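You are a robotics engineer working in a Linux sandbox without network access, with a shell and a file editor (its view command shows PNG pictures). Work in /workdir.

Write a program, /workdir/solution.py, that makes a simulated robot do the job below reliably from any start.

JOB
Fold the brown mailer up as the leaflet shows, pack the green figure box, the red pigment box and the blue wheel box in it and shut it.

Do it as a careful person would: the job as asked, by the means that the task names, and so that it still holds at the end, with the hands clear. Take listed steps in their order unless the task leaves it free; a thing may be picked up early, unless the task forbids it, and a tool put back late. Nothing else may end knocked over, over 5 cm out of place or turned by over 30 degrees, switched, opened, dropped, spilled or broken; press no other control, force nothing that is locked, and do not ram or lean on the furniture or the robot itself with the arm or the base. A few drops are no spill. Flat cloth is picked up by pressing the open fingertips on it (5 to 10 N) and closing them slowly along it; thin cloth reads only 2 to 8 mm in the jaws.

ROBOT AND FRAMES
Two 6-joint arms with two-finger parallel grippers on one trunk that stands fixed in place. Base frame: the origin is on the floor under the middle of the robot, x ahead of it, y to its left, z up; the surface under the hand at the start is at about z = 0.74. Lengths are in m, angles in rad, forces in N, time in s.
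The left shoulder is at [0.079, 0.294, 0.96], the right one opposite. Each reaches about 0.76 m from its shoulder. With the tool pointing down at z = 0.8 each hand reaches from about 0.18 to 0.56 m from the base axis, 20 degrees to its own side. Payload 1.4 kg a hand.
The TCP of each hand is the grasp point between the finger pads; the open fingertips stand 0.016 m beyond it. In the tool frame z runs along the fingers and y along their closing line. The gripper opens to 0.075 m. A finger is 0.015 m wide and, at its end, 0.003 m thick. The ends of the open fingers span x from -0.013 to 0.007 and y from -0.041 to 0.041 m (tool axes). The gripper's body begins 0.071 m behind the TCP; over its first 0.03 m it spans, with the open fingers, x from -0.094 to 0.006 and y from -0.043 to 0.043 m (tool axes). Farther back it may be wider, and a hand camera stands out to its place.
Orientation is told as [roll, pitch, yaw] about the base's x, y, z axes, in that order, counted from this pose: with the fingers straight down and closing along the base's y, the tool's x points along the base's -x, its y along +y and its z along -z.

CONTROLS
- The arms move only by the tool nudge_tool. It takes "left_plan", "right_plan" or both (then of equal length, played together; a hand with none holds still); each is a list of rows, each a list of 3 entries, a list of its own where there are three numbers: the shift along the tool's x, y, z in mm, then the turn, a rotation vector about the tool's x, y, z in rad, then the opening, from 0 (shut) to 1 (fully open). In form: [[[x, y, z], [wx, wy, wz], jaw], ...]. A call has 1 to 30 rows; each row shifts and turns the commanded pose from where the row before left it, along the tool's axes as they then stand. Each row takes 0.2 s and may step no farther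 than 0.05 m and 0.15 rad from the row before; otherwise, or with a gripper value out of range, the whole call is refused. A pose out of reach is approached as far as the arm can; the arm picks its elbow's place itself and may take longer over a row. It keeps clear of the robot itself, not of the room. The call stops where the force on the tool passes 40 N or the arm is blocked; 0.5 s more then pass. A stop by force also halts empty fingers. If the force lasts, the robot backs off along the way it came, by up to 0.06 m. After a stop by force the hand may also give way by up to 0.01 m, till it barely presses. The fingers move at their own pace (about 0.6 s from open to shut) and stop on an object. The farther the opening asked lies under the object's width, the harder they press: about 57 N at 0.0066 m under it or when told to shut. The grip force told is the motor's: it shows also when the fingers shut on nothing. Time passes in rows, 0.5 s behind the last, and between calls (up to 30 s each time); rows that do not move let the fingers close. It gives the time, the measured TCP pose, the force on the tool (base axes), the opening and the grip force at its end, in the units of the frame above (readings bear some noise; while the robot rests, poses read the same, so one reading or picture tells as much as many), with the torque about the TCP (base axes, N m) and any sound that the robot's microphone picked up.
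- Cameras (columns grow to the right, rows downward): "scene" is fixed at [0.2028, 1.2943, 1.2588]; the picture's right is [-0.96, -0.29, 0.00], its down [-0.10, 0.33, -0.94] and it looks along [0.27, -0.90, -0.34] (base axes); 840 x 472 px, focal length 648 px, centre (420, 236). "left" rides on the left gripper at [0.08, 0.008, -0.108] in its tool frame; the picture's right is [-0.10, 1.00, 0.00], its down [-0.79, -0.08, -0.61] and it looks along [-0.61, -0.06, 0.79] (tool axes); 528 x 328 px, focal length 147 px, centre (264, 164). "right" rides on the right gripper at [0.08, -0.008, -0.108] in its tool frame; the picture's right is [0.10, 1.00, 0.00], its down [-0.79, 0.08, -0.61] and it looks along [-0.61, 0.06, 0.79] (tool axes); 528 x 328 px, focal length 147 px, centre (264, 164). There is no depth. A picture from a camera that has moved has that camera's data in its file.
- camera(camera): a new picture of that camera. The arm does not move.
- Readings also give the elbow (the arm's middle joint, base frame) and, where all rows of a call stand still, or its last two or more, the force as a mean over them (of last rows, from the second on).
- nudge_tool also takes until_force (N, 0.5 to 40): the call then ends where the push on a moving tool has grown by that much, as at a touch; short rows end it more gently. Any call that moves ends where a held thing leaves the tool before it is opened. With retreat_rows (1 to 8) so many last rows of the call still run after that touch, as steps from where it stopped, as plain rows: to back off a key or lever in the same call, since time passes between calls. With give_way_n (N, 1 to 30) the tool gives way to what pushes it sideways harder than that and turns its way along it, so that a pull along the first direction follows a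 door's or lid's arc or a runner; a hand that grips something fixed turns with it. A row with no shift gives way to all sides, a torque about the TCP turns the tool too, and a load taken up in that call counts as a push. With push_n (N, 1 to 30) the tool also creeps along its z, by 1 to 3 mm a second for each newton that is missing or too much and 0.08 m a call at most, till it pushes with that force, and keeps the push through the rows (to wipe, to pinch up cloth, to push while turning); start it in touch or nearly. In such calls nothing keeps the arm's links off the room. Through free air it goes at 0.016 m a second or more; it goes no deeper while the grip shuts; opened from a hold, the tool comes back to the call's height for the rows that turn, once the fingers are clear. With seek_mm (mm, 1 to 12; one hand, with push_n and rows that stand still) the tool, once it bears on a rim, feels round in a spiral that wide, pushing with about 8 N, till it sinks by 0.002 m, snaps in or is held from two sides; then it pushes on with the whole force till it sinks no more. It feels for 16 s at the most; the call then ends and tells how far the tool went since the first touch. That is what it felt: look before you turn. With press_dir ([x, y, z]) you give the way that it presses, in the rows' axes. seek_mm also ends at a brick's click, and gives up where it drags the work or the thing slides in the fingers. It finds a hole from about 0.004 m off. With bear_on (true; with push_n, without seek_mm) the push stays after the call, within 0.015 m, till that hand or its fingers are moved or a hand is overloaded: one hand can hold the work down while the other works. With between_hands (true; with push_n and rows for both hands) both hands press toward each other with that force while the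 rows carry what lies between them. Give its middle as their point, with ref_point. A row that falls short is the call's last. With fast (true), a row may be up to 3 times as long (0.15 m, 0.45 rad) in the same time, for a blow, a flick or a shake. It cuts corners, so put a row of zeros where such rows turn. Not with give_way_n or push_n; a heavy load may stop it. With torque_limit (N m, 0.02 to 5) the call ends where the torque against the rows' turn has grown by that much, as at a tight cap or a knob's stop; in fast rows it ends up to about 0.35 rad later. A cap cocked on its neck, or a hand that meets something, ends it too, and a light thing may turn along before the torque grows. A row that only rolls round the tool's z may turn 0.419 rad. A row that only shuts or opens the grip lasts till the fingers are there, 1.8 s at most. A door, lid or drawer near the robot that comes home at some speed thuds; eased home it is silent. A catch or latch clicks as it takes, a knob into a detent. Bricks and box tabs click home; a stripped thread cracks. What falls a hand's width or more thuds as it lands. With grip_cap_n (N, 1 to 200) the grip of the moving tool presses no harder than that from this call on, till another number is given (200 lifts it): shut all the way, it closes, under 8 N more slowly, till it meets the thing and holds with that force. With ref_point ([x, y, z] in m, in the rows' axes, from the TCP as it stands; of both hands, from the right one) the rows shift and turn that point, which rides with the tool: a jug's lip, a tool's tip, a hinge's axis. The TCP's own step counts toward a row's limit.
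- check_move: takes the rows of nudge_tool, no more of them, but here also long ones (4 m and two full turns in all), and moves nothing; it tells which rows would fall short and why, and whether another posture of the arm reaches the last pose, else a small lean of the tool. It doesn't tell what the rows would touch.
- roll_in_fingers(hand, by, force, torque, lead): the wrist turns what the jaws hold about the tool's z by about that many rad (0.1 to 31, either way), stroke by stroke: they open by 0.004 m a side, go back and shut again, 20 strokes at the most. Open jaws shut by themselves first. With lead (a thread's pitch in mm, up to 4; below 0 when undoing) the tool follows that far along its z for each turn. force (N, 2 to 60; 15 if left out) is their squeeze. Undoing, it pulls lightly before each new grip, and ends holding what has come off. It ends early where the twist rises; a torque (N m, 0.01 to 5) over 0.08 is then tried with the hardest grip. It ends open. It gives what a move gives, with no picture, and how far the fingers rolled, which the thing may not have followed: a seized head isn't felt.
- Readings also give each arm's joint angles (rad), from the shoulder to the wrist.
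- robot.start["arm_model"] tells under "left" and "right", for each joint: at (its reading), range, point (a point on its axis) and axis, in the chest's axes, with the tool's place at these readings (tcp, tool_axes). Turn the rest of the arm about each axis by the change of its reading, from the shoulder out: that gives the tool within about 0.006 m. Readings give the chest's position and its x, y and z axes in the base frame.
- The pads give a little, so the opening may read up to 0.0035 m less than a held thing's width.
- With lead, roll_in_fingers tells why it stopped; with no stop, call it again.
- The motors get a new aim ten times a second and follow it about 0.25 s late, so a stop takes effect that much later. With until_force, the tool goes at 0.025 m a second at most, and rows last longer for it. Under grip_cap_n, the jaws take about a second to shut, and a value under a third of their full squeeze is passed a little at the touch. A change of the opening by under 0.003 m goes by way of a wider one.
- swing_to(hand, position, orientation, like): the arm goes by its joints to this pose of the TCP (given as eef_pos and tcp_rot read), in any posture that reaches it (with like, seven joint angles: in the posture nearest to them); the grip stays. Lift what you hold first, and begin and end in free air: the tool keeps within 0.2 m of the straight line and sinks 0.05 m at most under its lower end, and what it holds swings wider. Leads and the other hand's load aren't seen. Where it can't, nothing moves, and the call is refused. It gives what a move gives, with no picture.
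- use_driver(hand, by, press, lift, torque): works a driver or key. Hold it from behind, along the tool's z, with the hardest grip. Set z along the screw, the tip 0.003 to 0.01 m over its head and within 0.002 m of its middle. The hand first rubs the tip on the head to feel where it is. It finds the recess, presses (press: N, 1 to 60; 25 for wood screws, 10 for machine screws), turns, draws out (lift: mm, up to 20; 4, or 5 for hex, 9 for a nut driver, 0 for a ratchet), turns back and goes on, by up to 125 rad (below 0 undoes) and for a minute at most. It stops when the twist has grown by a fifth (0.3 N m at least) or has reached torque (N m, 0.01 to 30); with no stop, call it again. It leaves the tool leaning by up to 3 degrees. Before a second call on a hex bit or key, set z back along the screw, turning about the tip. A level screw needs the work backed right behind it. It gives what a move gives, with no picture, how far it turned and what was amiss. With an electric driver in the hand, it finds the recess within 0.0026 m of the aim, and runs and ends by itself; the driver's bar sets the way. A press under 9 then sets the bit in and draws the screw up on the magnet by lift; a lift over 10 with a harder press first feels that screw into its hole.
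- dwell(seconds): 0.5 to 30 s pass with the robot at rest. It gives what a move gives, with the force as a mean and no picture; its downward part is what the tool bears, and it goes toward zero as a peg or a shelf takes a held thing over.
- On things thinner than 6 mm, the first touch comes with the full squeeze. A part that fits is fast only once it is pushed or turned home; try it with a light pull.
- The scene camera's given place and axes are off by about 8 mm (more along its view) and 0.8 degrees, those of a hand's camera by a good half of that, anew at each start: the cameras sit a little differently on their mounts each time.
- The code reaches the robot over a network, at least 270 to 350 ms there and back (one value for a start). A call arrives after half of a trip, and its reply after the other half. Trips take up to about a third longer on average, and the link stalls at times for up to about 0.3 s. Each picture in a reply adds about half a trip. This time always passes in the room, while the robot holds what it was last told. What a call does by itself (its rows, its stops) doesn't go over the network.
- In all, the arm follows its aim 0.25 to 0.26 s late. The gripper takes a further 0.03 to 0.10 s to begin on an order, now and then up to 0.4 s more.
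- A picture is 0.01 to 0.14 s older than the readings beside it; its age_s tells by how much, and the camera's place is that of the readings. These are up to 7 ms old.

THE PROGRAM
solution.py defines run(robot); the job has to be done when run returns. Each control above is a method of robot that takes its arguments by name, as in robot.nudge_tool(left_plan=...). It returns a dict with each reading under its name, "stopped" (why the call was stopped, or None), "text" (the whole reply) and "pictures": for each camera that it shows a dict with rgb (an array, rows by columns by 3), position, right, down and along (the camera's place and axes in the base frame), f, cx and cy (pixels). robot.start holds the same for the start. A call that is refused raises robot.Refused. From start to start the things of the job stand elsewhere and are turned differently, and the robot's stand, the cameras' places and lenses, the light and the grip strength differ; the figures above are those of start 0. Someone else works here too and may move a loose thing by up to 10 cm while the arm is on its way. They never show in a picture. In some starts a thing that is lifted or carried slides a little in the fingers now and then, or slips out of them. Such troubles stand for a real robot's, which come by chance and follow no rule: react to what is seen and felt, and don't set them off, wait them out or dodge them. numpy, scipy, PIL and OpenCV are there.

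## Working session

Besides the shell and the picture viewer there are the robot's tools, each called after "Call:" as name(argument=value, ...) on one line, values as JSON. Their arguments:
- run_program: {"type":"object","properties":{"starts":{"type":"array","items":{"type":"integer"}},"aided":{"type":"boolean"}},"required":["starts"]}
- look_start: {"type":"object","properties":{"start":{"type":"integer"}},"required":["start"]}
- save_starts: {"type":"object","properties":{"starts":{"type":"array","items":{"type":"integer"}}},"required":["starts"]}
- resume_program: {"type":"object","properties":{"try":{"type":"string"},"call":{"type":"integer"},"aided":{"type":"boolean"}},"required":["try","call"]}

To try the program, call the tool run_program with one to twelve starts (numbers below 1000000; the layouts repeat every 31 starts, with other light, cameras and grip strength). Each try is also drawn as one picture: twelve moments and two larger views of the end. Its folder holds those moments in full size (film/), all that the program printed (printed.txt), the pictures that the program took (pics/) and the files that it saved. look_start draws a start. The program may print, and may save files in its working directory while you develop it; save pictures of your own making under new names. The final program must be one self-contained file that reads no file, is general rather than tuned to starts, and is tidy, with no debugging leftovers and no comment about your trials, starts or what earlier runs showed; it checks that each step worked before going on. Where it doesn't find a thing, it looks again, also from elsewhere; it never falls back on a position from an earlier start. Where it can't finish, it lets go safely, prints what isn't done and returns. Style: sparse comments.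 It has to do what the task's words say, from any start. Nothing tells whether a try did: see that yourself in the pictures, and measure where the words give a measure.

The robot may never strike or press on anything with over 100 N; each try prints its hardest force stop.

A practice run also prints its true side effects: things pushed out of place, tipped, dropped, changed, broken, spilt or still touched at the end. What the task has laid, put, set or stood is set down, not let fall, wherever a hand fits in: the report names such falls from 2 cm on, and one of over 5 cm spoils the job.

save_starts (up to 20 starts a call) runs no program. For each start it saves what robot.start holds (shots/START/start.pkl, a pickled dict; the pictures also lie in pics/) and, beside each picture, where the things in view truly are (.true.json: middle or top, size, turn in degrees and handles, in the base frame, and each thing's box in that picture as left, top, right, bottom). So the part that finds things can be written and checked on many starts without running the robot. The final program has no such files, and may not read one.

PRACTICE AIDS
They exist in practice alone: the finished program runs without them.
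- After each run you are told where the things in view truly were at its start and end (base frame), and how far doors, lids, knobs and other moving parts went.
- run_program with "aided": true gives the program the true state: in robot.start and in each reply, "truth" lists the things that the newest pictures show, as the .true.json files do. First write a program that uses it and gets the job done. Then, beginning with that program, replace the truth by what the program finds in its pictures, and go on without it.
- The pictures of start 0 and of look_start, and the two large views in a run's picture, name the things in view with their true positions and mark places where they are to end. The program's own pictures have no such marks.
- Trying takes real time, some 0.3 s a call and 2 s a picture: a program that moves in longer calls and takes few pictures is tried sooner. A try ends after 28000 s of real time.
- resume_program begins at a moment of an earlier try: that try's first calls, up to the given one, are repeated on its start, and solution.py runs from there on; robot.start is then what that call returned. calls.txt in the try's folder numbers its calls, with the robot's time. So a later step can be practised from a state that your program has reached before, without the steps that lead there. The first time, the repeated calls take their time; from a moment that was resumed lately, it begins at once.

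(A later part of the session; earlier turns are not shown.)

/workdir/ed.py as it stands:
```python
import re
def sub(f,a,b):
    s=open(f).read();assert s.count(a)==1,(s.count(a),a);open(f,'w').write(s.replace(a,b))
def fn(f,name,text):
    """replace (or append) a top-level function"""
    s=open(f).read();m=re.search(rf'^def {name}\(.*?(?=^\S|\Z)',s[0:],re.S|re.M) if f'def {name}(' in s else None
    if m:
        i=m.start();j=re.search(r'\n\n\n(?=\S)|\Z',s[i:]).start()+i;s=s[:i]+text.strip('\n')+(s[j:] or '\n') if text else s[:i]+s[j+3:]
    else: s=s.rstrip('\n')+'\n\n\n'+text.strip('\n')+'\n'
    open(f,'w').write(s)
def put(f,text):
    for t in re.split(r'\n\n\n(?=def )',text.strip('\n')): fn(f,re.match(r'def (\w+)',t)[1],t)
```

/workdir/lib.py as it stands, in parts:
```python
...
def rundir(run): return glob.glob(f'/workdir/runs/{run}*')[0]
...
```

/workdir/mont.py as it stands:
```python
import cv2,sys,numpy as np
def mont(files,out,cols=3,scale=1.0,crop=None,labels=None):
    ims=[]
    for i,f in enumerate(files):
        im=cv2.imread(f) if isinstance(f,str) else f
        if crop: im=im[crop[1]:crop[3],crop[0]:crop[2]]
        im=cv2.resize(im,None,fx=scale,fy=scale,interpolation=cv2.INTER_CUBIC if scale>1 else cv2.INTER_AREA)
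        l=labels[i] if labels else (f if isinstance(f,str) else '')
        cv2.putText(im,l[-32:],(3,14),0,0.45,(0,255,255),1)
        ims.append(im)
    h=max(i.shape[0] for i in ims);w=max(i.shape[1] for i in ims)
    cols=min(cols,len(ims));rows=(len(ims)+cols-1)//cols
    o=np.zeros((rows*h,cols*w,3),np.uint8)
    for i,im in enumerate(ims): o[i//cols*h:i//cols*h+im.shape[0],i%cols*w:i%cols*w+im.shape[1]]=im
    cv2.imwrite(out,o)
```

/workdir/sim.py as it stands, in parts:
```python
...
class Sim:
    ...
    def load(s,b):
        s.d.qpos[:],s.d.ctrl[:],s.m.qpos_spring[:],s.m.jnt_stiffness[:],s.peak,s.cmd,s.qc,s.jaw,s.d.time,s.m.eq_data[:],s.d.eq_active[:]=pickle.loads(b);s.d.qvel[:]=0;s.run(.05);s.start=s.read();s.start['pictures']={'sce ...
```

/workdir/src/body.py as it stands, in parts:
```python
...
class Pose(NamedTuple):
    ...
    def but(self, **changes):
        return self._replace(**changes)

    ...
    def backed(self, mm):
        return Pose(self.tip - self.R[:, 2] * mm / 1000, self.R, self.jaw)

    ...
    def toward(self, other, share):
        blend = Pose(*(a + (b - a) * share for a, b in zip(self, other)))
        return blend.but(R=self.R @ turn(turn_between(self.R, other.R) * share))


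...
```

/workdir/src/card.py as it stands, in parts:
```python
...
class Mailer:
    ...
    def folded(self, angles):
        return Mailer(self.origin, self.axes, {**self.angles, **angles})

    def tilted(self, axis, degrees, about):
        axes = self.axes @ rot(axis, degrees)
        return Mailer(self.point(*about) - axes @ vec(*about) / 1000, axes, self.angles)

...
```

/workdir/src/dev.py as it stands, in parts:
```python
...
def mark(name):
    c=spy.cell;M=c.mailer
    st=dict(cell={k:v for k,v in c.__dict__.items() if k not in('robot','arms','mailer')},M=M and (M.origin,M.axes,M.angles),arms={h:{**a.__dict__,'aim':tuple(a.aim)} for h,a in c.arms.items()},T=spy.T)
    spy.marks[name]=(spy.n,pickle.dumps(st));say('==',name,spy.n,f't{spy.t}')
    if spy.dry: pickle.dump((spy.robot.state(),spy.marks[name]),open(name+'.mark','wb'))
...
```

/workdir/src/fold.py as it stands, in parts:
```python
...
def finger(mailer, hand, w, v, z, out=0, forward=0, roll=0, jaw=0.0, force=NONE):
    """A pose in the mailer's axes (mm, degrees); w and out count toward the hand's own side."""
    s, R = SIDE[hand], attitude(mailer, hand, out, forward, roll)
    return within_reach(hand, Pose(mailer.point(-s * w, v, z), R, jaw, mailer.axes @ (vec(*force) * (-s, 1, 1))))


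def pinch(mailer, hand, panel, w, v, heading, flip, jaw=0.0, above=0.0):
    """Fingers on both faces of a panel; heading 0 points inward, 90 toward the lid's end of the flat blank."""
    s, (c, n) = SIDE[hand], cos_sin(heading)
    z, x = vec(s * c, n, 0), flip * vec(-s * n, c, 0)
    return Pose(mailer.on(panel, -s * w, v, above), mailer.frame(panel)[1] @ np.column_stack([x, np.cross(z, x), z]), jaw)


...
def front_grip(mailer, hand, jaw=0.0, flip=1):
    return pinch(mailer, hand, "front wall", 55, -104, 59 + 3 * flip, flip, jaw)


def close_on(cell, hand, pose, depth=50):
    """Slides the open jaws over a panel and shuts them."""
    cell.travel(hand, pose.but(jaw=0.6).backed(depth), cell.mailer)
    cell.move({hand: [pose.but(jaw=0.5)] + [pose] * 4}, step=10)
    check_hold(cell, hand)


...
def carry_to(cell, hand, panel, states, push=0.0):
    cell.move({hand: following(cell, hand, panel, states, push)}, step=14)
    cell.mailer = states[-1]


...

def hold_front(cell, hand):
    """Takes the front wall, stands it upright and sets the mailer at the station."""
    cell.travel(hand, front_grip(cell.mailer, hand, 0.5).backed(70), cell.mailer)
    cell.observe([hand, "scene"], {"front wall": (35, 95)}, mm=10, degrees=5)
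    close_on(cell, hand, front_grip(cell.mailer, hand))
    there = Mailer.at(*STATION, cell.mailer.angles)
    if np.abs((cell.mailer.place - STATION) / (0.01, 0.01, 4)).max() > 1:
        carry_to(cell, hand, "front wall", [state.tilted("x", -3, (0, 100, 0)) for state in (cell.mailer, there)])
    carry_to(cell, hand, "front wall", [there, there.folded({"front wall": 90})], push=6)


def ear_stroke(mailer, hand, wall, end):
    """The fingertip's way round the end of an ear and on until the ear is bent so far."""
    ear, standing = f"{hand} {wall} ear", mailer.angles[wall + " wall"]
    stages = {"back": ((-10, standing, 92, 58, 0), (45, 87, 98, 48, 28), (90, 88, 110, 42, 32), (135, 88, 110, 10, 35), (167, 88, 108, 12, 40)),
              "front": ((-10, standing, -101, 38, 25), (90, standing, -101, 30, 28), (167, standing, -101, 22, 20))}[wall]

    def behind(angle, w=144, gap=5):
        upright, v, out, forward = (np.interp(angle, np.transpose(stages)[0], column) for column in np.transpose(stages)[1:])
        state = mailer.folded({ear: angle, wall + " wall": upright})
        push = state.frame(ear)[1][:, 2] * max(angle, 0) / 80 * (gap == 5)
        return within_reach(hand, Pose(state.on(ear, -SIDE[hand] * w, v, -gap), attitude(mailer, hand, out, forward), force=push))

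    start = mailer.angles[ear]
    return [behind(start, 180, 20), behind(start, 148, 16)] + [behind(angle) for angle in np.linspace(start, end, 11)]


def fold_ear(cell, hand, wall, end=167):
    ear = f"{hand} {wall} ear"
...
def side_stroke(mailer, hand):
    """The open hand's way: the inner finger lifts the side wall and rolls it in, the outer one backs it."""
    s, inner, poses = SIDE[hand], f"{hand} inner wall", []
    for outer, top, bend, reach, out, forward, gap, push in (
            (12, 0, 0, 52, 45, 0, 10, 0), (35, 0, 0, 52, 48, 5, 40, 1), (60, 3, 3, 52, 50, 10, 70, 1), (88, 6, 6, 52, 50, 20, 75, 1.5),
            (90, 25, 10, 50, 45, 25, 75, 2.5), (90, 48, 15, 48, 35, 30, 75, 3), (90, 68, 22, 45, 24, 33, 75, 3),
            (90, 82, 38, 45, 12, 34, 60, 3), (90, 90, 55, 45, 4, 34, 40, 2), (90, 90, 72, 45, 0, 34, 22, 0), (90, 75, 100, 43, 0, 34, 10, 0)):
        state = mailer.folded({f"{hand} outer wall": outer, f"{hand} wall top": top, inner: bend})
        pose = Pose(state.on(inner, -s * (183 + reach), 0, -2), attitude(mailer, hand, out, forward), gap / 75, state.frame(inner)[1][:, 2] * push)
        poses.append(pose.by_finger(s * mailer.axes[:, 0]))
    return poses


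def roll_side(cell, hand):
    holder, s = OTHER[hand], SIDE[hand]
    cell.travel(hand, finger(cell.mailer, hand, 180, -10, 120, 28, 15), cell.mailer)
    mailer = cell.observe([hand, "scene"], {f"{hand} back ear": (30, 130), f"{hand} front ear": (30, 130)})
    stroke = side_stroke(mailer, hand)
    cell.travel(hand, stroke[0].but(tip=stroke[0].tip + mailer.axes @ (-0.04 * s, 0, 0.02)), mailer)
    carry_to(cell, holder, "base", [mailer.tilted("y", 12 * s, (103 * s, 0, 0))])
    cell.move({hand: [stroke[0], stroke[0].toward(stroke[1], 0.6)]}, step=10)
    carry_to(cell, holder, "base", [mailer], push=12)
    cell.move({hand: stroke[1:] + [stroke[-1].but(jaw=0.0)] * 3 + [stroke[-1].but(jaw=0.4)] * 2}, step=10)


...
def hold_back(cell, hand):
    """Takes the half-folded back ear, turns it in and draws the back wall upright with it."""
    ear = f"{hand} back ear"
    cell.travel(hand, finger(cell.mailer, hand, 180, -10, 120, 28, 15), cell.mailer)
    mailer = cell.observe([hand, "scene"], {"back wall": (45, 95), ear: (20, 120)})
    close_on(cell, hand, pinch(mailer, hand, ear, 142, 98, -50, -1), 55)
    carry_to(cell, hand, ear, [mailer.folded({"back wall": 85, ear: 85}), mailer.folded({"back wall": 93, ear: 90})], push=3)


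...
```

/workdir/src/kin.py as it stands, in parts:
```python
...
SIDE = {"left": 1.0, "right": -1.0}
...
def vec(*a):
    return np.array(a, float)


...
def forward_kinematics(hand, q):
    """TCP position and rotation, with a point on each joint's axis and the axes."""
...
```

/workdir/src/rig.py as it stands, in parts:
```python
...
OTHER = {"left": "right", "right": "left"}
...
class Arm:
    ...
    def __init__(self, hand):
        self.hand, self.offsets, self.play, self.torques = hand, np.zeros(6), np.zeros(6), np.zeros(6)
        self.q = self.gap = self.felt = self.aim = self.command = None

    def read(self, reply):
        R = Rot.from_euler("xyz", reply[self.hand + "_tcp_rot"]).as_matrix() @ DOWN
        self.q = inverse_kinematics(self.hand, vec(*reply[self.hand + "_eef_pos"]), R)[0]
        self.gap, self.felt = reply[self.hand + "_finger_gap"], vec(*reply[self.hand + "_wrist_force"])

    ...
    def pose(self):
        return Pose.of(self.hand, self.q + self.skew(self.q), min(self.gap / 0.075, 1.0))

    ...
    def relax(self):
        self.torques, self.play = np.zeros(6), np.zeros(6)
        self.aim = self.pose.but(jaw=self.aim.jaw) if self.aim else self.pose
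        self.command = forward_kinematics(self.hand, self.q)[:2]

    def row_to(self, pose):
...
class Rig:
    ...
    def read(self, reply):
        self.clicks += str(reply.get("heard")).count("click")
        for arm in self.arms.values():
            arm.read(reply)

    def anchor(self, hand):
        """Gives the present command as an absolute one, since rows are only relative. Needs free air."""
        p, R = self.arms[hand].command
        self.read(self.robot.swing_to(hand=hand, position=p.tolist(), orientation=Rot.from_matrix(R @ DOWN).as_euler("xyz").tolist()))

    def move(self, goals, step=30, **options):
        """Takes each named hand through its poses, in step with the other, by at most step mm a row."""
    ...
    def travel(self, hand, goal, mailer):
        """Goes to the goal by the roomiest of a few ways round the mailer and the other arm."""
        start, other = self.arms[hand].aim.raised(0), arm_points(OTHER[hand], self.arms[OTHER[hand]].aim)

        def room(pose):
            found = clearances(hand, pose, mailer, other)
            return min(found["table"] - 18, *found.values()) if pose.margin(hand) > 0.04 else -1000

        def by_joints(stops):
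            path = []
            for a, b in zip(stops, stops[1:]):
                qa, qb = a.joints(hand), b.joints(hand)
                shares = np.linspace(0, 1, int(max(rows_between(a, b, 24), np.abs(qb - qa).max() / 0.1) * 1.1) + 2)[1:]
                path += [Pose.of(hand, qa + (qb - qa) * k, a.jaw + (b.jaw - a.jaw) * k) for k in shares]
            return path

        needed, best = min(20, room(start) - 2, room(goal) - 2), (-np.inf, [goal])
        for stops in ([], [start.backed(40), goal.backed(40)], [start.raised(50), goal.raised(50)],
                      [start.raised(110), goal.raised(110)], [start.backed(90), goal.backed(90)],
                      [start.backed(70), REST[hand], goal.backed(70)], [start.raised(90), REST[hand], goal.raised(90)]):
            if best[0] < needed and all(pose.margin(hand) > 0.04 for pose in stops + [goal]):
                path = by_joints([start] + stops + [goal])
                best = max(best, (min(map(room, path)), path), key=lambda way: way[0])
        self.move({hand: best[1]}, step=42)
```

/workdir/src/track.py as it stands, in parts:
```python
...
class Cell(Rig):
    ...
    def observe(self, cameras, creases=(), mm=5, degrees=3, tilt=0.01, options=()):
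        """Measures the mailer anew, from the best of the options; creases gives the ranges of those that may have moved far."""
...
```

View /workdir/v/a.png

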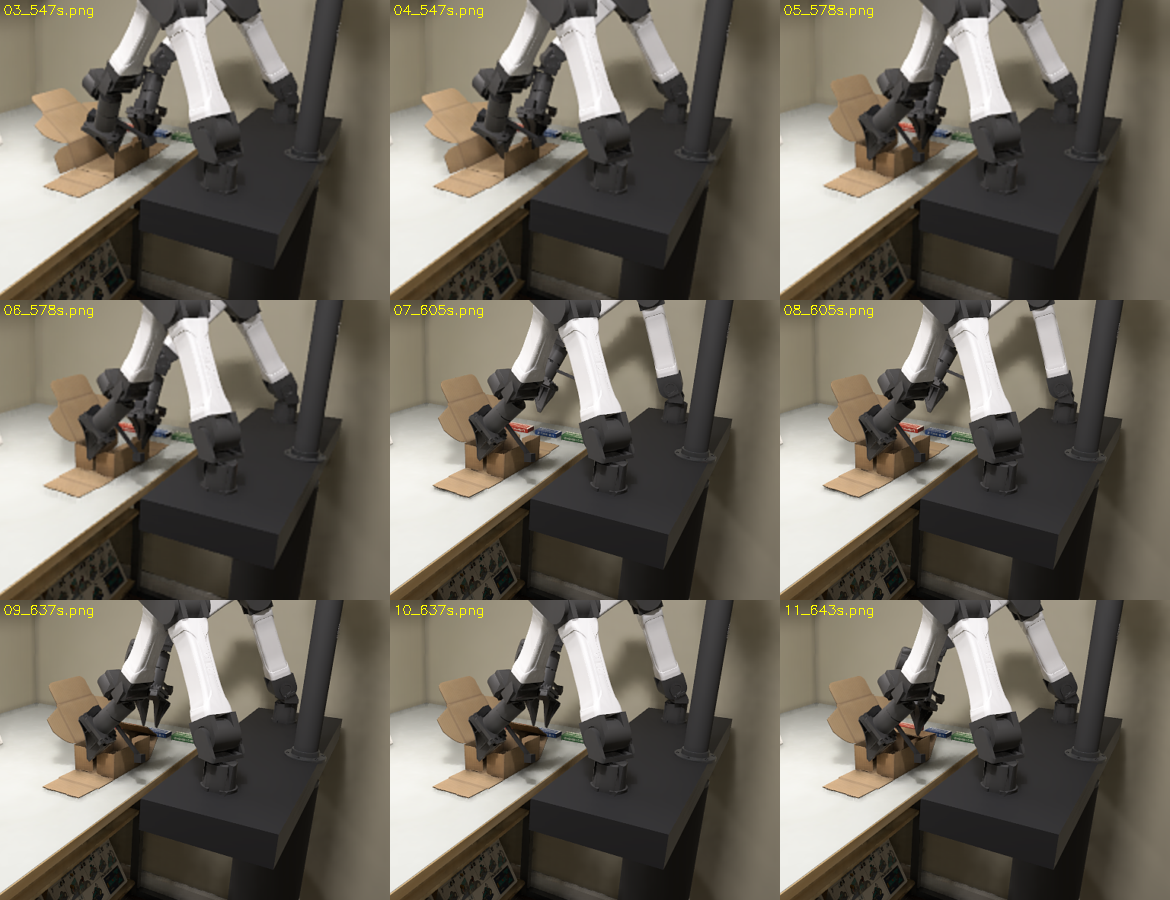

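```bash
cd /workdir && python - <<'E'
from ed import *
f='src/fold.py'
sub(f,'''(60, 3, 3, 52, 50, 10, 70, 1), (88, 6, 6, 52, 50, 20, 75, 1.5),
            (90, 25, 10, 50, 45, 25, 75, 2.5), (90, 48, 15, 48, 35, 30, 75, 3), (90, 68, 22, 45, 24, 33, 75, 3),
            (90, 82, 38, 45, 12, 34, 60, 3), (90, 90, 55, 45, 4, 34, 40, 2), (90, 90, 72, 45, 0, 34, 22, 0), (90, 75, 100, 43, 0, 34, 10, 0)):''',
'''(60, 3, 3, 46, 50, 10, 70, 1), (88, 6, 6, 38, 50, 20, 75, 1.5),
            (90, 25, 10, 38, 45, 25, 75, 3), (90, 48, 15, 39, 35, 30, 75, 3.5), (90, 68, 22, 41, 24, 33, 70, 3.5),
            (90, 82, 38, 44, 12, 34, 58, 3), (90, 90, 55, 48, 4, 34, 41, 2), (90, 90, 72, 52, 0, 34, 24, 0), (90, 90, 90, 55, 0, 34, 9, 0)):''')
sub(f,'''    cell.move({hand: stroke[1:] + [stroke[-1].but(jaw=0.0)] * 3 + [stroke[-1].but(jaw=0.4)] * 2}, step=10)
''','''    cell.move({hand: stroke[1:] + [stroke[-1].but(force=vec(0, 0, -11))]}, step=10)
    cell.move({hand: [stroke[-1]] + [stroke[-1].but(jaw=0.4)] * 2}, step=10)
    cell.mailer = mailer.folded({f"{hand} {panel}": 90 for panel in ("outer wall", "wall top", "inner wall", "front ear", "back ear")})
''')
E
./x 'spy.quiet=1;c.clicks=0;roll_side(c,"right");seat_side(c,"right");mark("r");hold_front(c,"right");release(c,"left");fold_ear(c,"left","back");mark("s");roll_side(c,"left");seat_side(c,"left");release(c,"right");rest(c);c.observe(["left","right","scene"])' -r 057:i
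```

```text
resume 057_start21 246
```

Call:
resume_program(try="057_start21", call=246, aided=true)

```text
start 21: the program ran to its end; ended at 706 s after 44 calls; force stops 0; side effects: none; picture: runs/059_start21/film.png
truly, at the start (base frame, m): brown mailer middle [0.433, 0.253, 0.741], turned -86.0 degrees; green figure box middle [0.36, -0.09, 0.748], turned -18.0 degrees; brown mailer inside top [0.437, 0.253, 0.743], turned -86.0 degrees; red pigment box middle [0.724, -0.081, 0.748], turned 67.0 degrees; blue wheel box middle [0.598, -0.004, 0.748], turned -85.0 degrees; brown mailer front wall middle [0.335, 0.246, 0.741], turned to 0.0 degrees (shut 90.0, open 0.0); brown mailer left front ear middle [0.327, 0.373, 0.741], turned to -0.0 degrees (shut 90.0, open 0.0); brown mailer right front ear middle [0.346, 0.118, 0.741], turned to -0.0 degrees (shut 90.0, open 0.0); brown mailer left outer wall middle [0.423, 0.392, 0.741], turned to 0.0 degrees (shut 90.0, open 0.0); brown mailer right outer wall middle [0.443, 0.113, 0.741], turned to 0.0 degrees (shut 90.0, open 0.0); brown mailer left wall top middle [0.42, 0.432, 0.741], turned to 0.0 degrees (shut 90.0, open 0.0); brown mailer back wall middle [0.531, 0.26, 0.741], turned to -0.0 degrees (shut 90.0, open 0.0); brown mailer right wall top middle [0.446, 0.073, 0.741], turned to 0.0 degrees (shut 90.0, open 0.0); brown mailer right inner wall middle [0.449, 0.034, 0.741], turned to 0.0 degrees (shut 90.0, open 0.0); brown mailer left inner wall middle [0.417, 0.471, 0.741], turned to 0.0 degrees (shut 90.0, open 0.0); brown mailer left back ear middle [0.52, 0.387, 0.741], turned to 0.0 degrees (shut 90.0, open 0.0)
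truly, at the end (base frame, m): brown mailer middle [0.436, 0.009, 0.741], turned -94.0 degrees; green figure box middle [0.351, -0.327, 0.748], turned 0.0 degrees; brown mailer inside top [0.44, 0.008, 0.743], turned -94.0 degrees; red pigment box middle [0.57, -0.326, 0.748], turned 0.0 degrees; blue wheel box middle [0.459, -0.326, 0.748], turned -2.0 degrees; brown mailer right wall top middle [0.429, -0.091, 0.815], turned to 82.2 degrees (shut 90.0, open 0.0); brown mailer right lid wing middle [0.525, -0.117, 0.867], turned to 11.0 degrees (shut 90.0, open 0.0); brown mailer left inner wall middle [0.449, 0.182, 0.785], turned to 1.2 degrees (shut 90.0, open 0.0); brown mailer right outer wall middle [0.429, -0.095, 0.778], turned to 89.7 degrees (shut 90.0, open 0.0); brown mailer right inner wall middle [0.429, -0.088, 0.779], turned to 97.2 degrees (shut 90.0, open 0.0); brown mailer right back ear middle [0.466, -0.094, 0.779], turned to 89.5 degrees (shut 90.0, open 0.0); brown mailer left lid wing middle [0.546, 0.12, 0.864], turned to 0.1 degrees (shut 90.0, open 0.0); brown mailer left wall top middle [0.449, 0.184, 0.746], turned to 91.3 degrees (shut 90.0, open 0.0); brown mailer left front ear middle [0.41, 0.111, 0.776], turned to 89.9 degrees (shut 90.0, open 0.0); brown mailer left outer wall middle [0.446, 0.148, 0.742], turned to 0.5 degrees (shut 90.0, open 0.0); brown mailer left back ear middle [0.481, 0.109, 0.779], turned to 82.1 degrees (shut 90.0, open 0.0)
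truly, parts that move: brown mailer front wall turns from 90 (shut) to 0 (open) degrees: 0 at the start, 0 to 91.7 on the way, 90.4 at the end; brown mailer left front ear turns from 90 (shut) to 0 (open) degrees: -0 at the start, -0 to 98.8 on the way, 89.9 at the end; brown mailer right front ear turns from 90 (shut) to 0 (open) degrees: -0 at the start, -0 to 91.9 on the way, 89.6 at the end; brown mailer left outer wall turns from 90 (shut) to 0 (open) degrees: 0 at the start, -2.7 to 10.8 on the way, 0.5 at the end; brown mailer right outer wall turns from 90 (shut) to 0 (open) degrees: 0 at the start, 0 to 90.1 on the way, 89.7 at the end; brown mailer left wall top turns from 90 (shut) to 0 (open) degrees: 0 at the start, 0 to 159.4 on the way, 91.3 at the end; brown mailer back wall turns from 90 (shut) to 0 (open) degrees: -0 at the start, -0 to 85.9 on the way, 85.3 at the end; brown mailer right wall top turns from 90 (shut) to 0 (open) degrees: 0 at the start, 0 to 83.5 on the way, 82.2 at the end
```

```bash
cd /workdir && ./lg 90 | tail -n +6
```

```text
carry_to L-90,22,39 e1,3,5 F3,-0,15 g2.1 low:1 row:20 rwt:10 riw:9 M:441,25,-92,1
roll_side R95,4,25 e-4,4,5 F-0,0,13 g9.5 rfe:90 row:90 rwt:68 riw:112 rbe:90
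 TXT heard: click, click
 TXT stopped in row 1 (right hand): the held thing left the tool; the commanded pose is now the measured one
roll_side L-97,23,40 e2,4,4 F-0,1,16 g2.1 R100,-5,15 e2,-5,-4 F-0,-0,-1 g30 lfe:90 rwt:82 riw:97
== r 259 t633.7
 est-true -0.1,5.4,0.1 lwt+6 riw-7 liw-4 s0.81
release L-101,-33,72 e-1,-3,-4 F1,1,-0 g34 lfe:76 lbe:55
 est-true 0.0,3.5,0.2 lfe+5 row-6 lwt+7 riw-6 liw-4 lbe+36 s0.86
fold_ear L-70,3,87 e-0,-4,-5 F0,2,-1 lbe:82
== s 272 t664.8
 est-true 1.1,5.1,0.4 row-6 lwt+7 riw-6 liw-5 rbe-3 s0.90
carry_to R72,-59,48 e3,-5,-5 F-1,1,-1 g2.1 M:443,17,-93,11
roll_side L-230,-4,-29 e2,-4,-5 F-0,0,-2 g28 low:4 lwt:2
carry_to R57,-59,32 e7,-5,-2 F2,-2,14 g2.1 low:10 lwt:16 liw:14 M:444,15,-94,0
roll_side L-98,-6,29 e1,-6,9 F1,-7,25 g18 lfe:90 low:-3 lwt:159 liw:1 lbe:91
roll_side L-97,-5,22 e1,-5,3 F1,-2,5 g30 lfe:99 low:-0 liw:6 lbe:98
seat_side L-117,-51,30 e-17,-51,-46 F-0,0,0 lfe:90 lwt:92 liw:1 lbe:82
release R87,-57,89 e2,-3,-3 F-0,0,-0 g33 M:436,9,-94,0
 est-true -0.3,2.7,0.3 low+85 lwt+3 rwt-5 riw-3 liw+88 lbe+6 rbe-7 s0.66
== end 290 t704.7
```

```bash
cd /workdir && python - <<'E'
from ed import *
f='src/fold.py'
sub(f,'pinch(mailer, hand, ear, 142, 98, -50, -1)','pinch(mailer, hand, ear, 139, 102, -53, -1)')
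sub(f,'(167, 88, 108, 12, 40)','(167, 85, 108, 12, 40)')
sub(f,'(90, 90, 90, 55, 0, 34, 9, 0)','(90, 90, 90, 55, 0, 34, 8.7, 0)')
r='src/rig.py'
sub(r,'''        self.command = forward_kinematics(self.hand, self.q)[:2]
''','''        self.command, self.anchored = forward_kinematics(self.hand, self.q)[:2], False
''')
sub(r,'self.aim = self.command = None','self.aim = self.command = self.anchored = None')
sub(r,'''.as_euler("xyz").tolist()))
''','''.as_euler("xyz").tolist()))
        self.arms[hand].anchored = True
''')
sub(r,'''        self.move({hand: best[1]}, step=42)''','''        self.move({hand: best[1]}, step=42)
        if not self.arms[hand].anchored:
            self.anchor(hand)''')
sub(f,'''    cell.move({hand: stroke[1:] + [stroke[-1].but(force=vec(0, 0, -11))]}, step=10)
''','''    mark("u")
    cell.move({hand: stroke[1:7]}, step=8)
    cell.move({hand: stroke[7:9]}, step=4)
    cell.move({hand: stroke[9:] + [stroke[-1].but(force=vec(0, 0, -8))]}, step=4)
    for z, push in ((18, 8), (10, 12), (6, 15)):
        cell.move({hand: finger(mailer, hand, 100, 22, z, 0, 46, jaw=8.7 / 75, force=(0, 0, -push))}, step=4)
''')
E
./x 'spy.quiet=1;c.clicks=0;hold_back(c,"left");release(c,"right");fold_ear(c,"right","back");mark("i");spy.quiet=0;roll_side(c,"right");seat_side(c,"right");mark("r");spy.quiet=1;hold_front(c,"right");release(c,"left");fold_ear(c,"left","back");mark("s");spy.quiet=0;roll_side(c,"left");seat_side(c,"left");release(c,"right");rest(c);c.observe(["left","right","scene"])' -r 057:e
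```

```text
resume 057_start21 233
```

Call:
resume_program(try="057_start21", call=233, aided=true)

```text
start 21: the program ran to its end; ended at 701 s after 57 calls; force stops 1, the hardest at 42 N; side effects: mailer front is still touched; mailer left back ear is still touched; mailer right inner is still touched; mailer left front ear is still touched; picture: runs/060_start21/film.png
truly, at the start (base frame, m): brown mailer middle [0.433, 0.253, 0.741], turned -86.0 degrees; green figure box middle [0.36, -0.09, 0.748], turned -18.0 degrees; brown mailer inside top [0.437, 0.253, 0.743], turned -86.0 degrees; red pigment box middle [0.724, -0.081, 0.748], turned 67.0 degrees; blue wheel box middle [0.598, -0.004, 0.748], turned -85.0 degrees; brown mailer front wall middle [0.335, 0.246, 0.741], turned to 0.0 degrees (shut 90.0, open 0.0); brown mailer left front ear middle [0.327, 0.373, 0.741], turned to -0.0 degrees (shut 90.0, open 0.0); brown mailer right front ear middle [0.346, 0.118, 0.741], turned to -0.0 degrees (shut 90.0, open 0.0); brown mailer left outer wall middle [0.423, 0.392, 0.741], turned to 0.0 degrees (shut 90.0, open 0.0); brown mailer right outer wall middle [0.443, 0.113, 0.741], turned to 0.0 degrees (shut 90.0, open 0.0); brown mailer left wall top middle [0.42, 0.432, 0.741], turned to 0.0 degrees (shut 90.0, open 0.0); brown mailer back wall middle [0.531, 0.26, 0.741], turned to -0.0 degrees (shut 90.0, open 0.0); brown mailer right wall top middle [0.446, 0.073, 0.741], turned to 0.0 degrees (shut 90.0, open 0.0); brown mailer right inner wall middle [0.449, 0.034, 0.741], turned to 0.0 degrees (shut 90.0, open 0.0); brown mailer left inner wall middle [0.417, 0.471, 0.741], turned to 0.0 degrees (shut 90.0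, open 0.0); brown mailer left back ear middle [0.52, 0.387, 0.741], turned to 0.0 degrees (shut 90.0, open 0.0)
truly, at the end (base frame, m): brown mailer middle [0.448, 0.028, 0.742], turned -92.0 degrees; green figure box middle [0.351, -0.327, 0.748], turned 0.0 degrees; brown mailer inside top [0.452, 0.028, 0.743], turned -92.0 degrees; red pigment box middle [0.57, -0.326, 0.748], turned 0.0 degrees; blue wheel box middle [0.459, -0.326, 0.748], turned -2.0 degrees; brown mailer left front ear middle [0.419, 0.129, 0.776], turned to 89.7 degrees (shut 90.0, open 0.0); brown mailer left back ear middle [0.485, 0.127, 0.776], turned to 88.2 degrees (shut 90.0, open 0.0); brown mailer left outer wall middle [0.454, 0.168, 0.742], turned to 0.1 degrees (shut 90.0, open 0.0); brown mailer right inner wall middle [0.444, -0.064, 0.813], turned to 81.8 degrees (shut 90.0, open 0.0); brown mailer right front ear middle [0.411, -0.07, 0.776], turned to 91.1 degrees (shut 90.0, open 0.0); brown mailer front wall middle [0.387, 0.03, 0.778], turned to 92.0 degrees (shut 90.0, open 0.0); brown mailer left wall top middle [0.455, 0.207, 0.742], turned to 0.4 degrees (shut 90.0, open 0.0); brown mailer right wall top middle [0.442, -0.1, 0.813], turned to 34.3 degrees (shut 90.0, open 0.0); brown mailer right outer wall middle [0.443, -0.088, 0.776], turned to 69.4 degrees (shut 90.0, open 0.0); brown mailer right back ear middle [0.477, -0.074, 0.776], turned to 88.6 degrees (shut 90.0, open 0.0); brown mailer back wall middle [0.509, 0.025, 0.778], turned to 90.9 degrees (shut 90.0, open 0.0)
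truly, parts that move: brown mailer front wall turns from 90 (shut) to 0 (open) degrees: 0 at the start, 0 to 92 on the way, 92 at the end; brown mailer left front ear turns from 90 (shut) to 0 (open) degrees: -0 at the start, -8.5 to 167.5 on the way, 89.7 at the end; brown mailer right front ear turns from 90 (shut) to 0 (open) degrees: -0 at the start, -8.5 to 170.5 on the way, 91.1 at the end; brown mailer left outer wall turns from 90 (shut) to 0 (open) degrees: 0 at the start, 0 to 10.4 on the way, 0.1 at the end; brown mailer right outer wall turns from 90 (shut) to 0 (open) degrees: 0 at the start, 0 to 90.4 on the way, 69.4 at the end; brown mailer left wall top turns from 90 (shut) to 0 (open) degrees: 0 at the start, 0 to 0.5 on the way, 0.4 at the end; brown mailer back wall turns from 90 (shut) to 0 (open) degrees: -0 at the start, -0 to 92.2 on the way, 90.9 at the end; brown mailer right wall top turns from 90 (shut) to 0 (open) degrees: 0 at the start, 0 to 68.9 on the way, 34.3 at the end
```

```bash
cd /workdir && ./lg 90 | tail -n +3
```

```text
 est-true 1.0,5.3,0.5 lwt+4 liw-5 s0.91
carry_to L-100,20,40 e-0,-0,-0 F1,1,3 g2.1 bw:92 lbe:90
release R78,-60,94 e-2,-2,1 F-1,1,-0 g34 fw:81
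 est-true -0.4,4.0,0.4 lwt+4 liw-4 s0.87
fold_ear R73,4,93 e0,1,-1 F-0,1,1 rbe:94 M:446,24,-90,0
== i 248 t603.2
 est-true -0.8,4.6,-0.1 lwt+5 liw-4 s0.84
carry_to L-108,19,39 e-3,-2,-1 F-0,0,-0 g2.1 low:10 M:444,25,-91,11
roll_side R232,-1,-25 e0,-1,-1 F0,1,-1 g28 row:7 rwt:4 riw:3 M:444,27,-91,11
carry_to L-92,19,38 e-3,-2,1 F2,-7,15 g2.1 low:1 row:21 rwt:9 riw:8 M:443,27,-91,0
== u 255 t616.0
roll_side R90,-1,68 e2,-1,4 F2,-1,4 g70 row:90 rwt:58 riw:32 rlw:5
roll_side R86,5,38 e-1,5,3 F0,-1,2 g42 rwt:63 riw:84 rbe:93
roll_side R95,6,29 e-4,6,9 F0,-1,10 g10 riw:114 rbe:90
roll_side R96,14,27 e-4,-8,9 F3,-7,25 g9.5 rfe:90
roll_side R96,13,24 e-4,-9,14 F2,-9,30 g9.5 rwt:68
roll_side R95,14,24 e-5,-8,18 F2,-11,37 g9.5 riw:111
roll_side R93,4,24 e-5,4,5 F-1,1,-0 g30 rwt:62 riw:104 M:441,28,-92,0
seat_side R95,3,82 e-5,3,6 F0,-2,16 row:50 rwt:42 riw:74
lift_off R99,-1,106 e-1,-1,0 F-0,0,-1 rwt:39 riw:66
== r 264 t641.8
 est-true -0.8,-9.7,1.6 row+41 lwt+4 rwt+51 riw+24 lbe+3 s0.58
close_on R78,-72,87 e-0,0,-0 F-1,1,1 g45 riw:68
close_on R43,-55,75 e-12,12,31 F5,-4,16 g1.8 fw:92 rfe:100 row:68 riw:77 M:445,27,-91,0
carry_to R42,-53,75 e-3,1,31 F6,-4,23 g1.8 rwt:36 riw:80
release L-101,-24,82 e-0,0,-0 F1,1,-0 g33 lfe:78 rfe:97 lbe:55
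 est-true 0.5,2.9,0.6 lfe+3 rfe-3 row-14 lwt+5 riw-14 liw-4 lbe+4 s0.77
fold_ear L-158,4,67 e0,-1,-3 F-1,1,0 rfe:94
fold_ear L-71,10,92 e-1,1,-0 F1,1,0 lbe:87
== s 277 t672.8
roll_side L-180,-12,119 e0,-2,-1 F1,-1,0 M:447,27,-91,0
 est-true 0.7,5.6,0.0 lwt+5 liw-5 s0.85
carry_to R59,-59,76 e-12,2,24 F1,-2,7 g1.8 
roll_side L-231,-1,-24 e1,-1,0 F-1,2,-1 g28 rfe:92
carry_to R41,-60,61 e-11,1,27 F2,-4,29 g1.8 rwt:34 riw:82
== u 284 t685.5
roll_side L-94,-14,50 e-7,-14,-15 F-0,-1,-1 g70 
roll_side L-99,-6,27 e-11,-6,-8 F0,-1,0 g41 
roll_side L-100,-6,10 e-2,-6,-9 F1,3,5 g8.8 lfe:90
roll_side L-100,8,18 e-0,-14,0 F-1,-9,24 g8.8 
roll_side L-100,8,15 e0,-14,5 F-4,-13,33 g9.1 
 TXT stopped in row 2 (left hand): the force on the tool passed its limit at 42 N (the readings are from after the stop); the commanded pose is now the measured one
roll_side L-100,10,20 e0,0,0 F-1,1,1 g8.8 
TROUBLE stopped in row 2 (left hand): the force on the tool passed its limit at 42 N (the readings are from after the stop); the commanded pose is now the mea ['main:1265', 'roll_side:1135']
== end 290 t701.1
```

```bash
cd /workdir; python - <<'E'
from ed import *
f='src/fold.py'
sub(f,'''(90, 82, 38, 44, 12, 34, 58, 3), (90, 90, 55, 48, 4, 34, 41, 2), (90, 90, 72, 52, 0, 34, 24, 0), (90, 90, 90, 55, 0, 34, 8.7, 0)):''',
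'''(90, 82, 38, 43, 12, 34, 58, 3), (90, 90, 55, 45, 4, 34, 41, 2), (90, 90, 72, 47, 0, 34, 24, 0), (90, 90, 90, 48, 0, 34, 9, 0)):''')
put(f,'''
def hold_front(cell, hand):
    """Takes the front wall and stands it upright."""
    cell.travel(hand, front_grip(cell.mailer, hand, 0.5).backed(70), cell.mailer)
    mailer = cell.observe([hand, "scene"], {"front wall": (35, 95)})
    close_on(cell, hand, front_grip(mailer, hand))
    carry_to(cell, hand, "front wall", [mailer.folded({"front wall": 93})], push=6)


def roll_side(cell, hand):
    holder, s = OTHER[hand], SIDE[hand]
    cell.travel(hand, finger(cell.mailer, hand, 180, -10, 120, 28, 15), cell.mailer)
    mailer = cell.observe([hand, "scene"], {f"{hand} back ear": (30, 130), f"{hand} front ear": (30, 130)})
    stroke = side_stroke(mailer, hand)
    cell.travel(hand, stroke[0].but(tip=stroke[0].tip + mailer.axes @ (-0.04 * s, 0, 0.02)), mailer)
    carry_to(cell, holder, "base", [mailer.tilted("y", 12 * s, (103 * s, 0, 0))])
    cell.move({hand: [stroke[0], stroke[0].toward(stroke[1], 0.6)]}, step=10)
    carry_to(cell, holder, "base", [mailer], push=10)
    cell.move({hand: stroke[1:] + [stroke[-1].but(jaw=0.0)] * 3}, step=7)
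    cell.mailer = mailer.folded({f"{hand} {panel}": 90 for panel in ("outer wall", "wall top", "inner wall", "front ear", "back ear")})


def seat_side(cell, hand):
    """Slides the lightly shut jaws down the rolled wall, so that its tabs go into their slots."""
    arm = cell.arms[hand]
    cell.move({hand: [arm.aim.but(jaw=8 / 75, force=vec(0, 0, -push)) for push in (6, 6, 22, 22)]}, step=6)
    cell.move({hand: [arm.aim.but(tip=arm.pose.tip, jaw=0.0, force=vec(0, 0, -8))] * 2})
''')
E
./x 'spy.quiet=0;roll_side(c,"right");mark("u");release(c,"left");hold_front(c,"left");seat_side(c,"right");mark("r");spy.quiet=1;release(c,"left");fold_ear(c,"left","back");fold_ear(c,"left","front");mark("s");spy.quiet=0;roll_side(c,"left");seat_side(c,"left");release(c,"left");release(c,"right");rest(c);c.observe(["left","right","scene"])' -r 060:i
```

```text
resume 060_start21 248
```

Call:
resume_program(try="060_start21", call=248, aided=true)

```text
start 21: the program ran to its end; ended at 720 s after 48 calls; force stops 0; side effects: none; picture: runs/061_start21/film.png
truly, at the start (base frame, m): brown mailer middle [0.433, 0.253, 0.741], turned -86.0 degrees; green figure box middle [0.36, -0.09, 0.748], turned -18.0 degrees; brown mailer inside top [0.437, 0.253, 0.743], turned -86.0 degrees; red pigment box middle [0.724, -0.081, 0.748], turned 67.0 degrees; blue wheel box middle [0.598, -0.004, 0.748], turned -85.0 degrees; brown mailer front wall middle [0.335, 0.246, 0.741], turned to 0.0 degrees (shut 90.0, open 0.0); brown mailer left front ear middle [0.327, 0.373, 0.741], turned to -0.0 degrees (shut 90.0, open 0.0); brown mailer right front ear middle [0.346, 0.118, 0.741], turned to -0.0 degrees (shut 90.0, open 0.0); brown mailer left outer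 wall middle [0.423, 0.392, 0.741], turned to 0.0 degrees (shut 90.0, open 0.0); brown mailer right outer wall middle [0.443, 0.113, 0.741], turned to 0.0 degrees (shut 90.0, open 0.0); brown mailer left wall top middle [0.42, 0.432, 0.741], turned to 0.0 degrees (shut 90.0, open 0.0); brown mailer back wall middle [0.531, 0.26, 0.741], turned to -0.0 degrees (shut 90.0, open 0.0); brown mailer right wall top middle [0.446, 0.073, 0.741], turned to 0.0 degrees (shut 90.0, open 0.0); brown mailer right inner wall middle [0.449, 0.034, 0.741], turned to 0.0 degrees (shut 90.0, open 0.0); brown mailer left inner wall middle [0.417, 0.471, 0.741], turned to 0.0 degrees (shut 90.0, open 0.0); brown mailer left back ear middle [0.52, 0.387, 0.741], turned to 0.0 degrees (shut 90.0, open 0.0)
truly, at the end (base frame, m): brown mailer middle [0.433, 0.026, 0.741], turned -96.0 degrees; green figure box middle [0.351, -0.327, 0.748], turned 0.0 degrees; brown mailer inside top [0.437, 0.025, 0.743], turned -96.0 degrees; red pigment box middle [0.57, -0.326, 0.748], turned 0.0 degrees; blue wheel box middle [0.459, -0.326, 0.748], turned -2.0 degrees; brown mailer right wall top middle [0.418, -0.123, 0.802], turned to 35.1 degrees (shut 90.0, open 0.0); brown mailer right inner wall middle [0.422, -0.089, 0.819], turned to 72.0 degrees (shut 90.0, open 0.0); brown mailer left wall top middle [0.448, 0.174, 0.801], turned to 52.4 degrees (shut 90.0, open 0.0); brown mailer left inner wall middle [0.444, 0.142, 0.822], turned to 48.3 degrees (shut 90.0, open 0.0); brown mailer right front ear middle [0.384, -0.071, 0.781], turned to 88.3 degrees (shut 90.0, open 0.0); brown mailer right outer wall middle [0.421, -0.1, 0.77], turned to 51.5 degrees (shut 90.0, open 0.0); brown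 mailer right lid wing middle [0.558, -0.106, 0.847], turned to 6.7 degrees (shut 90.0, open 0.0); brown mailer left front ear middle [0.403, 0.129, 0.781], turned to 89.1 degrees (shut 90.0, open 0.0); brown mailer right back ear middle [0.473, -0.081, 0.785], turned to 84.2 degrees (shut 90.0, open 0.0); brown mailer left outer wall middle [0.445, 0.152, 0.77], turned to 50.3 degrees (shut 90.0, open 0.0); brown mailer left back ear middle [0.493, 0.122, 0.785], turned to 86.2 degrees (shut 90.0, open 0.0)
truly, parts that move: brown mailer front wall turns from 90 (shut) to 0 (open) degrees: 0 at the start, 0 to 91.2 on the way, 81 at the end; brown mailer left front ear turns from 90 (shut) to 0 (open) degrees: -0 at the start, -0 to 94 on the way, 89.1 at the end; brown mailer right front ear turns from 90 (shut) to 0 (open) degrees: -0 at the start, -0 to 93.3 on the way, 88.3 at the end; brown mailer left outer wall turns from 90 (shut) to 0 (open) degrees: 0 at the start, 0 to 90.3 on the way, 50.3 at the end; brown mailer right outer wall turns from 90 (shut) to 0 (open) degrees: 0 at the start, 0 to 90.4 on the way, 51.5 at the end; brown mailer left wall top turns from 90 (shut) to 0 (open) degrees: 0 at the start, 0 to 97.7 on the way, 52.4 at the end; brown mailer back wall turns from 90 (shut) to 0 (open) degrees: -0 at the start, -0 to 92.2 on the way, 80 at the end; brown mailer right wall top turns from 90 (shut) to 0 (open) degrees: 0 at the start, 0 to 65.2 on the way, 35.1 at the end
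```

```bash
cd /workdir && ./lg 90 | tail -n +6
```

```text
carry_to L-92,20,39 e-3,-2,1 F1,-5,13 g2.1 low:1 row:21 rwt:9 riw:8 M:444,27,-91,0
roll_side R97,5,37 e-2,5,10 F2,-3,6 g8.4 row:90 rwt:65 riw:114 rbe:90 rlw:7
== u 257 t625.5
release L-99,-14,81 e-1,0,-1 F1,2,0 g34 lfe:87 rwt:62 riw:117 lbe:55
 est-true -2.1,5.3,0.6 lfe+3 row-8 rwt+25 riw-29 lbe+44 s0.80
close_on L-57,-66,41 e-2,1,-2 F-1,-0,0 g2.1 
carry_to L-58,-58,42 e-3,1,-2 F-3,-6,7 g2.4 fw:91
seat_side R99,9,34 e-3,5,8 F1,-3,28 g8 
seat_side R99,11,35 e-0,3,0 F1,-2,7 g8 
== r 266 t646.2
 est-true 1.6,5.2,0.2 riw-3 s0.89
fold_ear L-71,10,93 e-1,2,0 F1,1,-0 lbe:87 M:446,27,-91,0
 est-true 0.4,5.9,0.6 lwt+6 riw-4 s0.92
fold_ear L-82,-60,88 e-1,0,0 F1,1,-0 lfe:94 M:444,27,-90,0
== s 278 t677.4
 est-true 0.5,5.2,0.5 lwt+6 riw-5 s0.93
carry_to R107,6,34 e1,1,-1 F0,1,0 g8 rwt:60 M:442,24,-89,11
roll_side L-233,0,-26 e-1,0,-2 F-0,1,-0 g28 low:6 lwt:3 liw:3
carry_to R91,6,34 e-1,1,1 F1,-4,12 g8 low:21 lwt:9 liw:8 M:443,26,-90,0
roll_side L-94,3,35 e5,3,8 F-4,-4,10 g19 lfe:90 low:90 lwt:89 liw:76 lbe:90
seat_side L-94,3,32 e5,3,5 F-2,-4,28 g18 lwt:85 liw:82
seat_side L-92,5,36 e2,2,4 F-5,-4,14 g17 lwt:80 liw:88
release L-98,-24,78 e-4,4,1 F0,1,-1 g34 low:80 lwt:58 liw:52
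release R102,-26,80 e3,0,0 F-1,1,-0 g34 fw:88 rfe:89 low:72 row:85 rwt:42 riw:92 lbe:87 M:433,10,-96,5
main L-270,-82,241 e-2,1,1 F1,-1,-2 fw:81 row:78 bw:80 rwt:35 riw:77 rbe:87 M:433,25,-95,0
main R251,-87,242 e-1,-0,2 F0,-0,-1 low:50 row:52 lwt:52 riw:72 liw:48 rbe:84
 est-true 0.3,12.7,0.9 low+28 row+44 lwt+39 rwt+24 riw+42 liw+46 lbe+3 rlw-3 s0.48
== end 296 t718.0
```

```bash
cd /workdir && cat > calls.py <<'E'
import sys;exec(open('/workdir/lib.py').read())
run,a,b,h=sys.argv[1:5];ks=sys.argv[5].split(',')
for n,r,aim in pickle.load(open(rundir(run)+'/calls.pkl','rb')):
    if int(a)<=n<=int(b): print(n,r['t'],'jaw%.1f'%(aim[h][2]*75),r[h+'_finger_gap'],r[h+'_finger_force'],*[f"{k}:{t['now']}" for t in r.get('truth',[]) if 'now' in t for k in [''.join(w[0] for w in t['name'].split()[2:])] if k in ks])
E
python calls.py 061 256 270 right bw,fw,rwt,riw,row,rbe,rfe; python calls.py 060 257 263 right bw,fw,rwt,riw,row;python calls.py 059 254 259 right bw,fw,rwt,riw,row; python calls.py 052 228 236 right bw,fw,rwt,riw,row,rfe
```

```text
256 622.7 jaw62.0 0.0619 0.8 rwt:63.8 riw:44.7 row:90.4 rfe:93.3 rbe:92.6
257 625.5 jaw0.0 0.0084 47.0 riw:114.5 row:90.0 rwt:65.2 rfe:90.0 rbe:89.6 bw:91.2
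258 628.2 jaw0.0 0.0084 46.5 riw:117.4 row:90.3 rwt:62.3 rfe:89.9 rbe:89.8 fw:82.3 bw:91.0
259 633.9 jaw0.0 0.0084 46.6 riw:117.6 row:90.3 rwt:62.1 rfe:89.9 rbe:89.9 fw:82.4 bw:91.0
262 636.4 jaw0.0 0.0084 46.7 riw:117.7 row:90.3 rwt:62.1 rfe:89.9 rbe:89.9 fw:82.4 bw:91.0
263 639.8 jaw0.0 0.0084 46.3 riw:117.8 row:90.3 rwt:61.9 rfe:89.9 rbe:89.9 fw:82.4 bw:90.9
264 641.5 jaw0.0 0.0084 46.5 riw:117.9 row:90.3 rwt:61.8 rfe:89.9 rbe:89.9 fw:91.2 bw:90.9
265 644.2 jaw8.0 0.008 55.7 riw:118.1 row:90.3 rwt:61.6 rfe:89.9 rbe:89.9 fw:91.2 bw:90.9
266 646.2 jaw0.0 0.008 56.4 riw:117.5 row:90.3 rwt:62.3 rfe:89.9 rbe:89.9 fw:91.2 bw:90.8
267 648.6 jaw0.0 0.008 56.0 riw:117.6 row:90.3 rwt:62.2 rfe:89.9 rbe:89.9 fw:91.2 bw:90.8
268 652.7 jaw0.0 0.008 55.9 riw:117.7 row:90.3 rwt:62.0 rfe:89.9 rbe:89.9 fw:91.1 bw:90.8
257 624.8 jaw41.0 0.0416 0.6 riw:84.2 row:90.4 rwt:63.2 fw:81.0 bw:91.2
258 627.9 jaw8.7 0.0101 8.3 riw:114.3 row:90.1 rwt:64.2 bw:91.2
259 630.0 jaw8.7 0.0095 5.5 row:90.2 riw:115.1 rwt:64.7 bw:91.2
260 631.2 jaw8.7 0.0095 4.2 row:90.1 riw:112.5 rwt:67.5 bw:91.2
261 632.2 jaw8.7 0.0095 4.9 row:90.0 riw:111.1 rwt:68.9 bw:91.2
262 635.1 jaw30.0 0.0304 0.4 row:89.4 riw:104.1 rwt:62.3 bw:91.2
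263 639.3 jaw0.0 0.0 37.8 riw:74.5 rwt:42.1 row:49.6 bw:91.3
254 621.5 jaw16.5 0.0164 1.3 riw:102.6 row:90.0 rwt:69.8 fw:91.1 bw:85.8
255 623.4 jaw9.0 0.0095 12.5 row:90.1 riw:111.5 rwt:68.5 bw:85.8 fw:91.0
256 624.4 jaw30.0 0.0095 5.7 row:89.7 riw:96.9 rwt:83.5 fw:91.0 bw:85.5
257 627.0 jaw30.0 0.0297 0.1 row:89.8 riw:97.2 rwt:82.2 fw:91.1 bw:85.7
258 631.2 jaw0.0 0.0 43.0 rwt:82.3 riw:97.1 row:89.7 bw:85.7
259 633.7 jaw0.0 0.0 42.9 rwt:82.3 riw:97.1 row:89.7 bw:85.7
228 536.3 jaw40.0 0.0406 1.0 riw:47.0 row:88.9 rwt:98.0 rfe:89.5 fw:89.6 bw:58.9
229 537.5 jaw22.0 0.0227 5.7 riw:63.9 row:89.3 rwt:98.3 rfe:89.5 fw:89.6 bw:59.1
230 539.0 jaw10.0 0.0129 24.0 riw:102.5 row:90.4 rwt:71.0 rfe:92.1 fw:89.4 bw:59.0
231 540.6 jaw0.0 0.0084 56.3 riw:106.5 row:90.2 rwt:73.7 rfe:89.8 fw:88.7 bw:58.9
232 541.6 jaw0.0 0.0084 55.4 riw:106.5 row:90.2 rwt:73.7 rfe:89.8 fw:88.8 bw:58.9
233 542.6 jaw0.0 0.0084 56.2 riw:106.5 row:90.2 rwt:73.7 rfe:89.8 fw:88.8 bw:58.9
234 543.9 jaw30.0 0.0294 0.1 riw:103.0 row:89.7 rwt:76.3 rfe:89.6 fw:88.9 bw:58.8
235 544.9 jaw30.0 0.0294 0.1 riw:102.7 row:89.7 rwt:76.5 rfe:89.6 fw:89.0 bw:58.8
```

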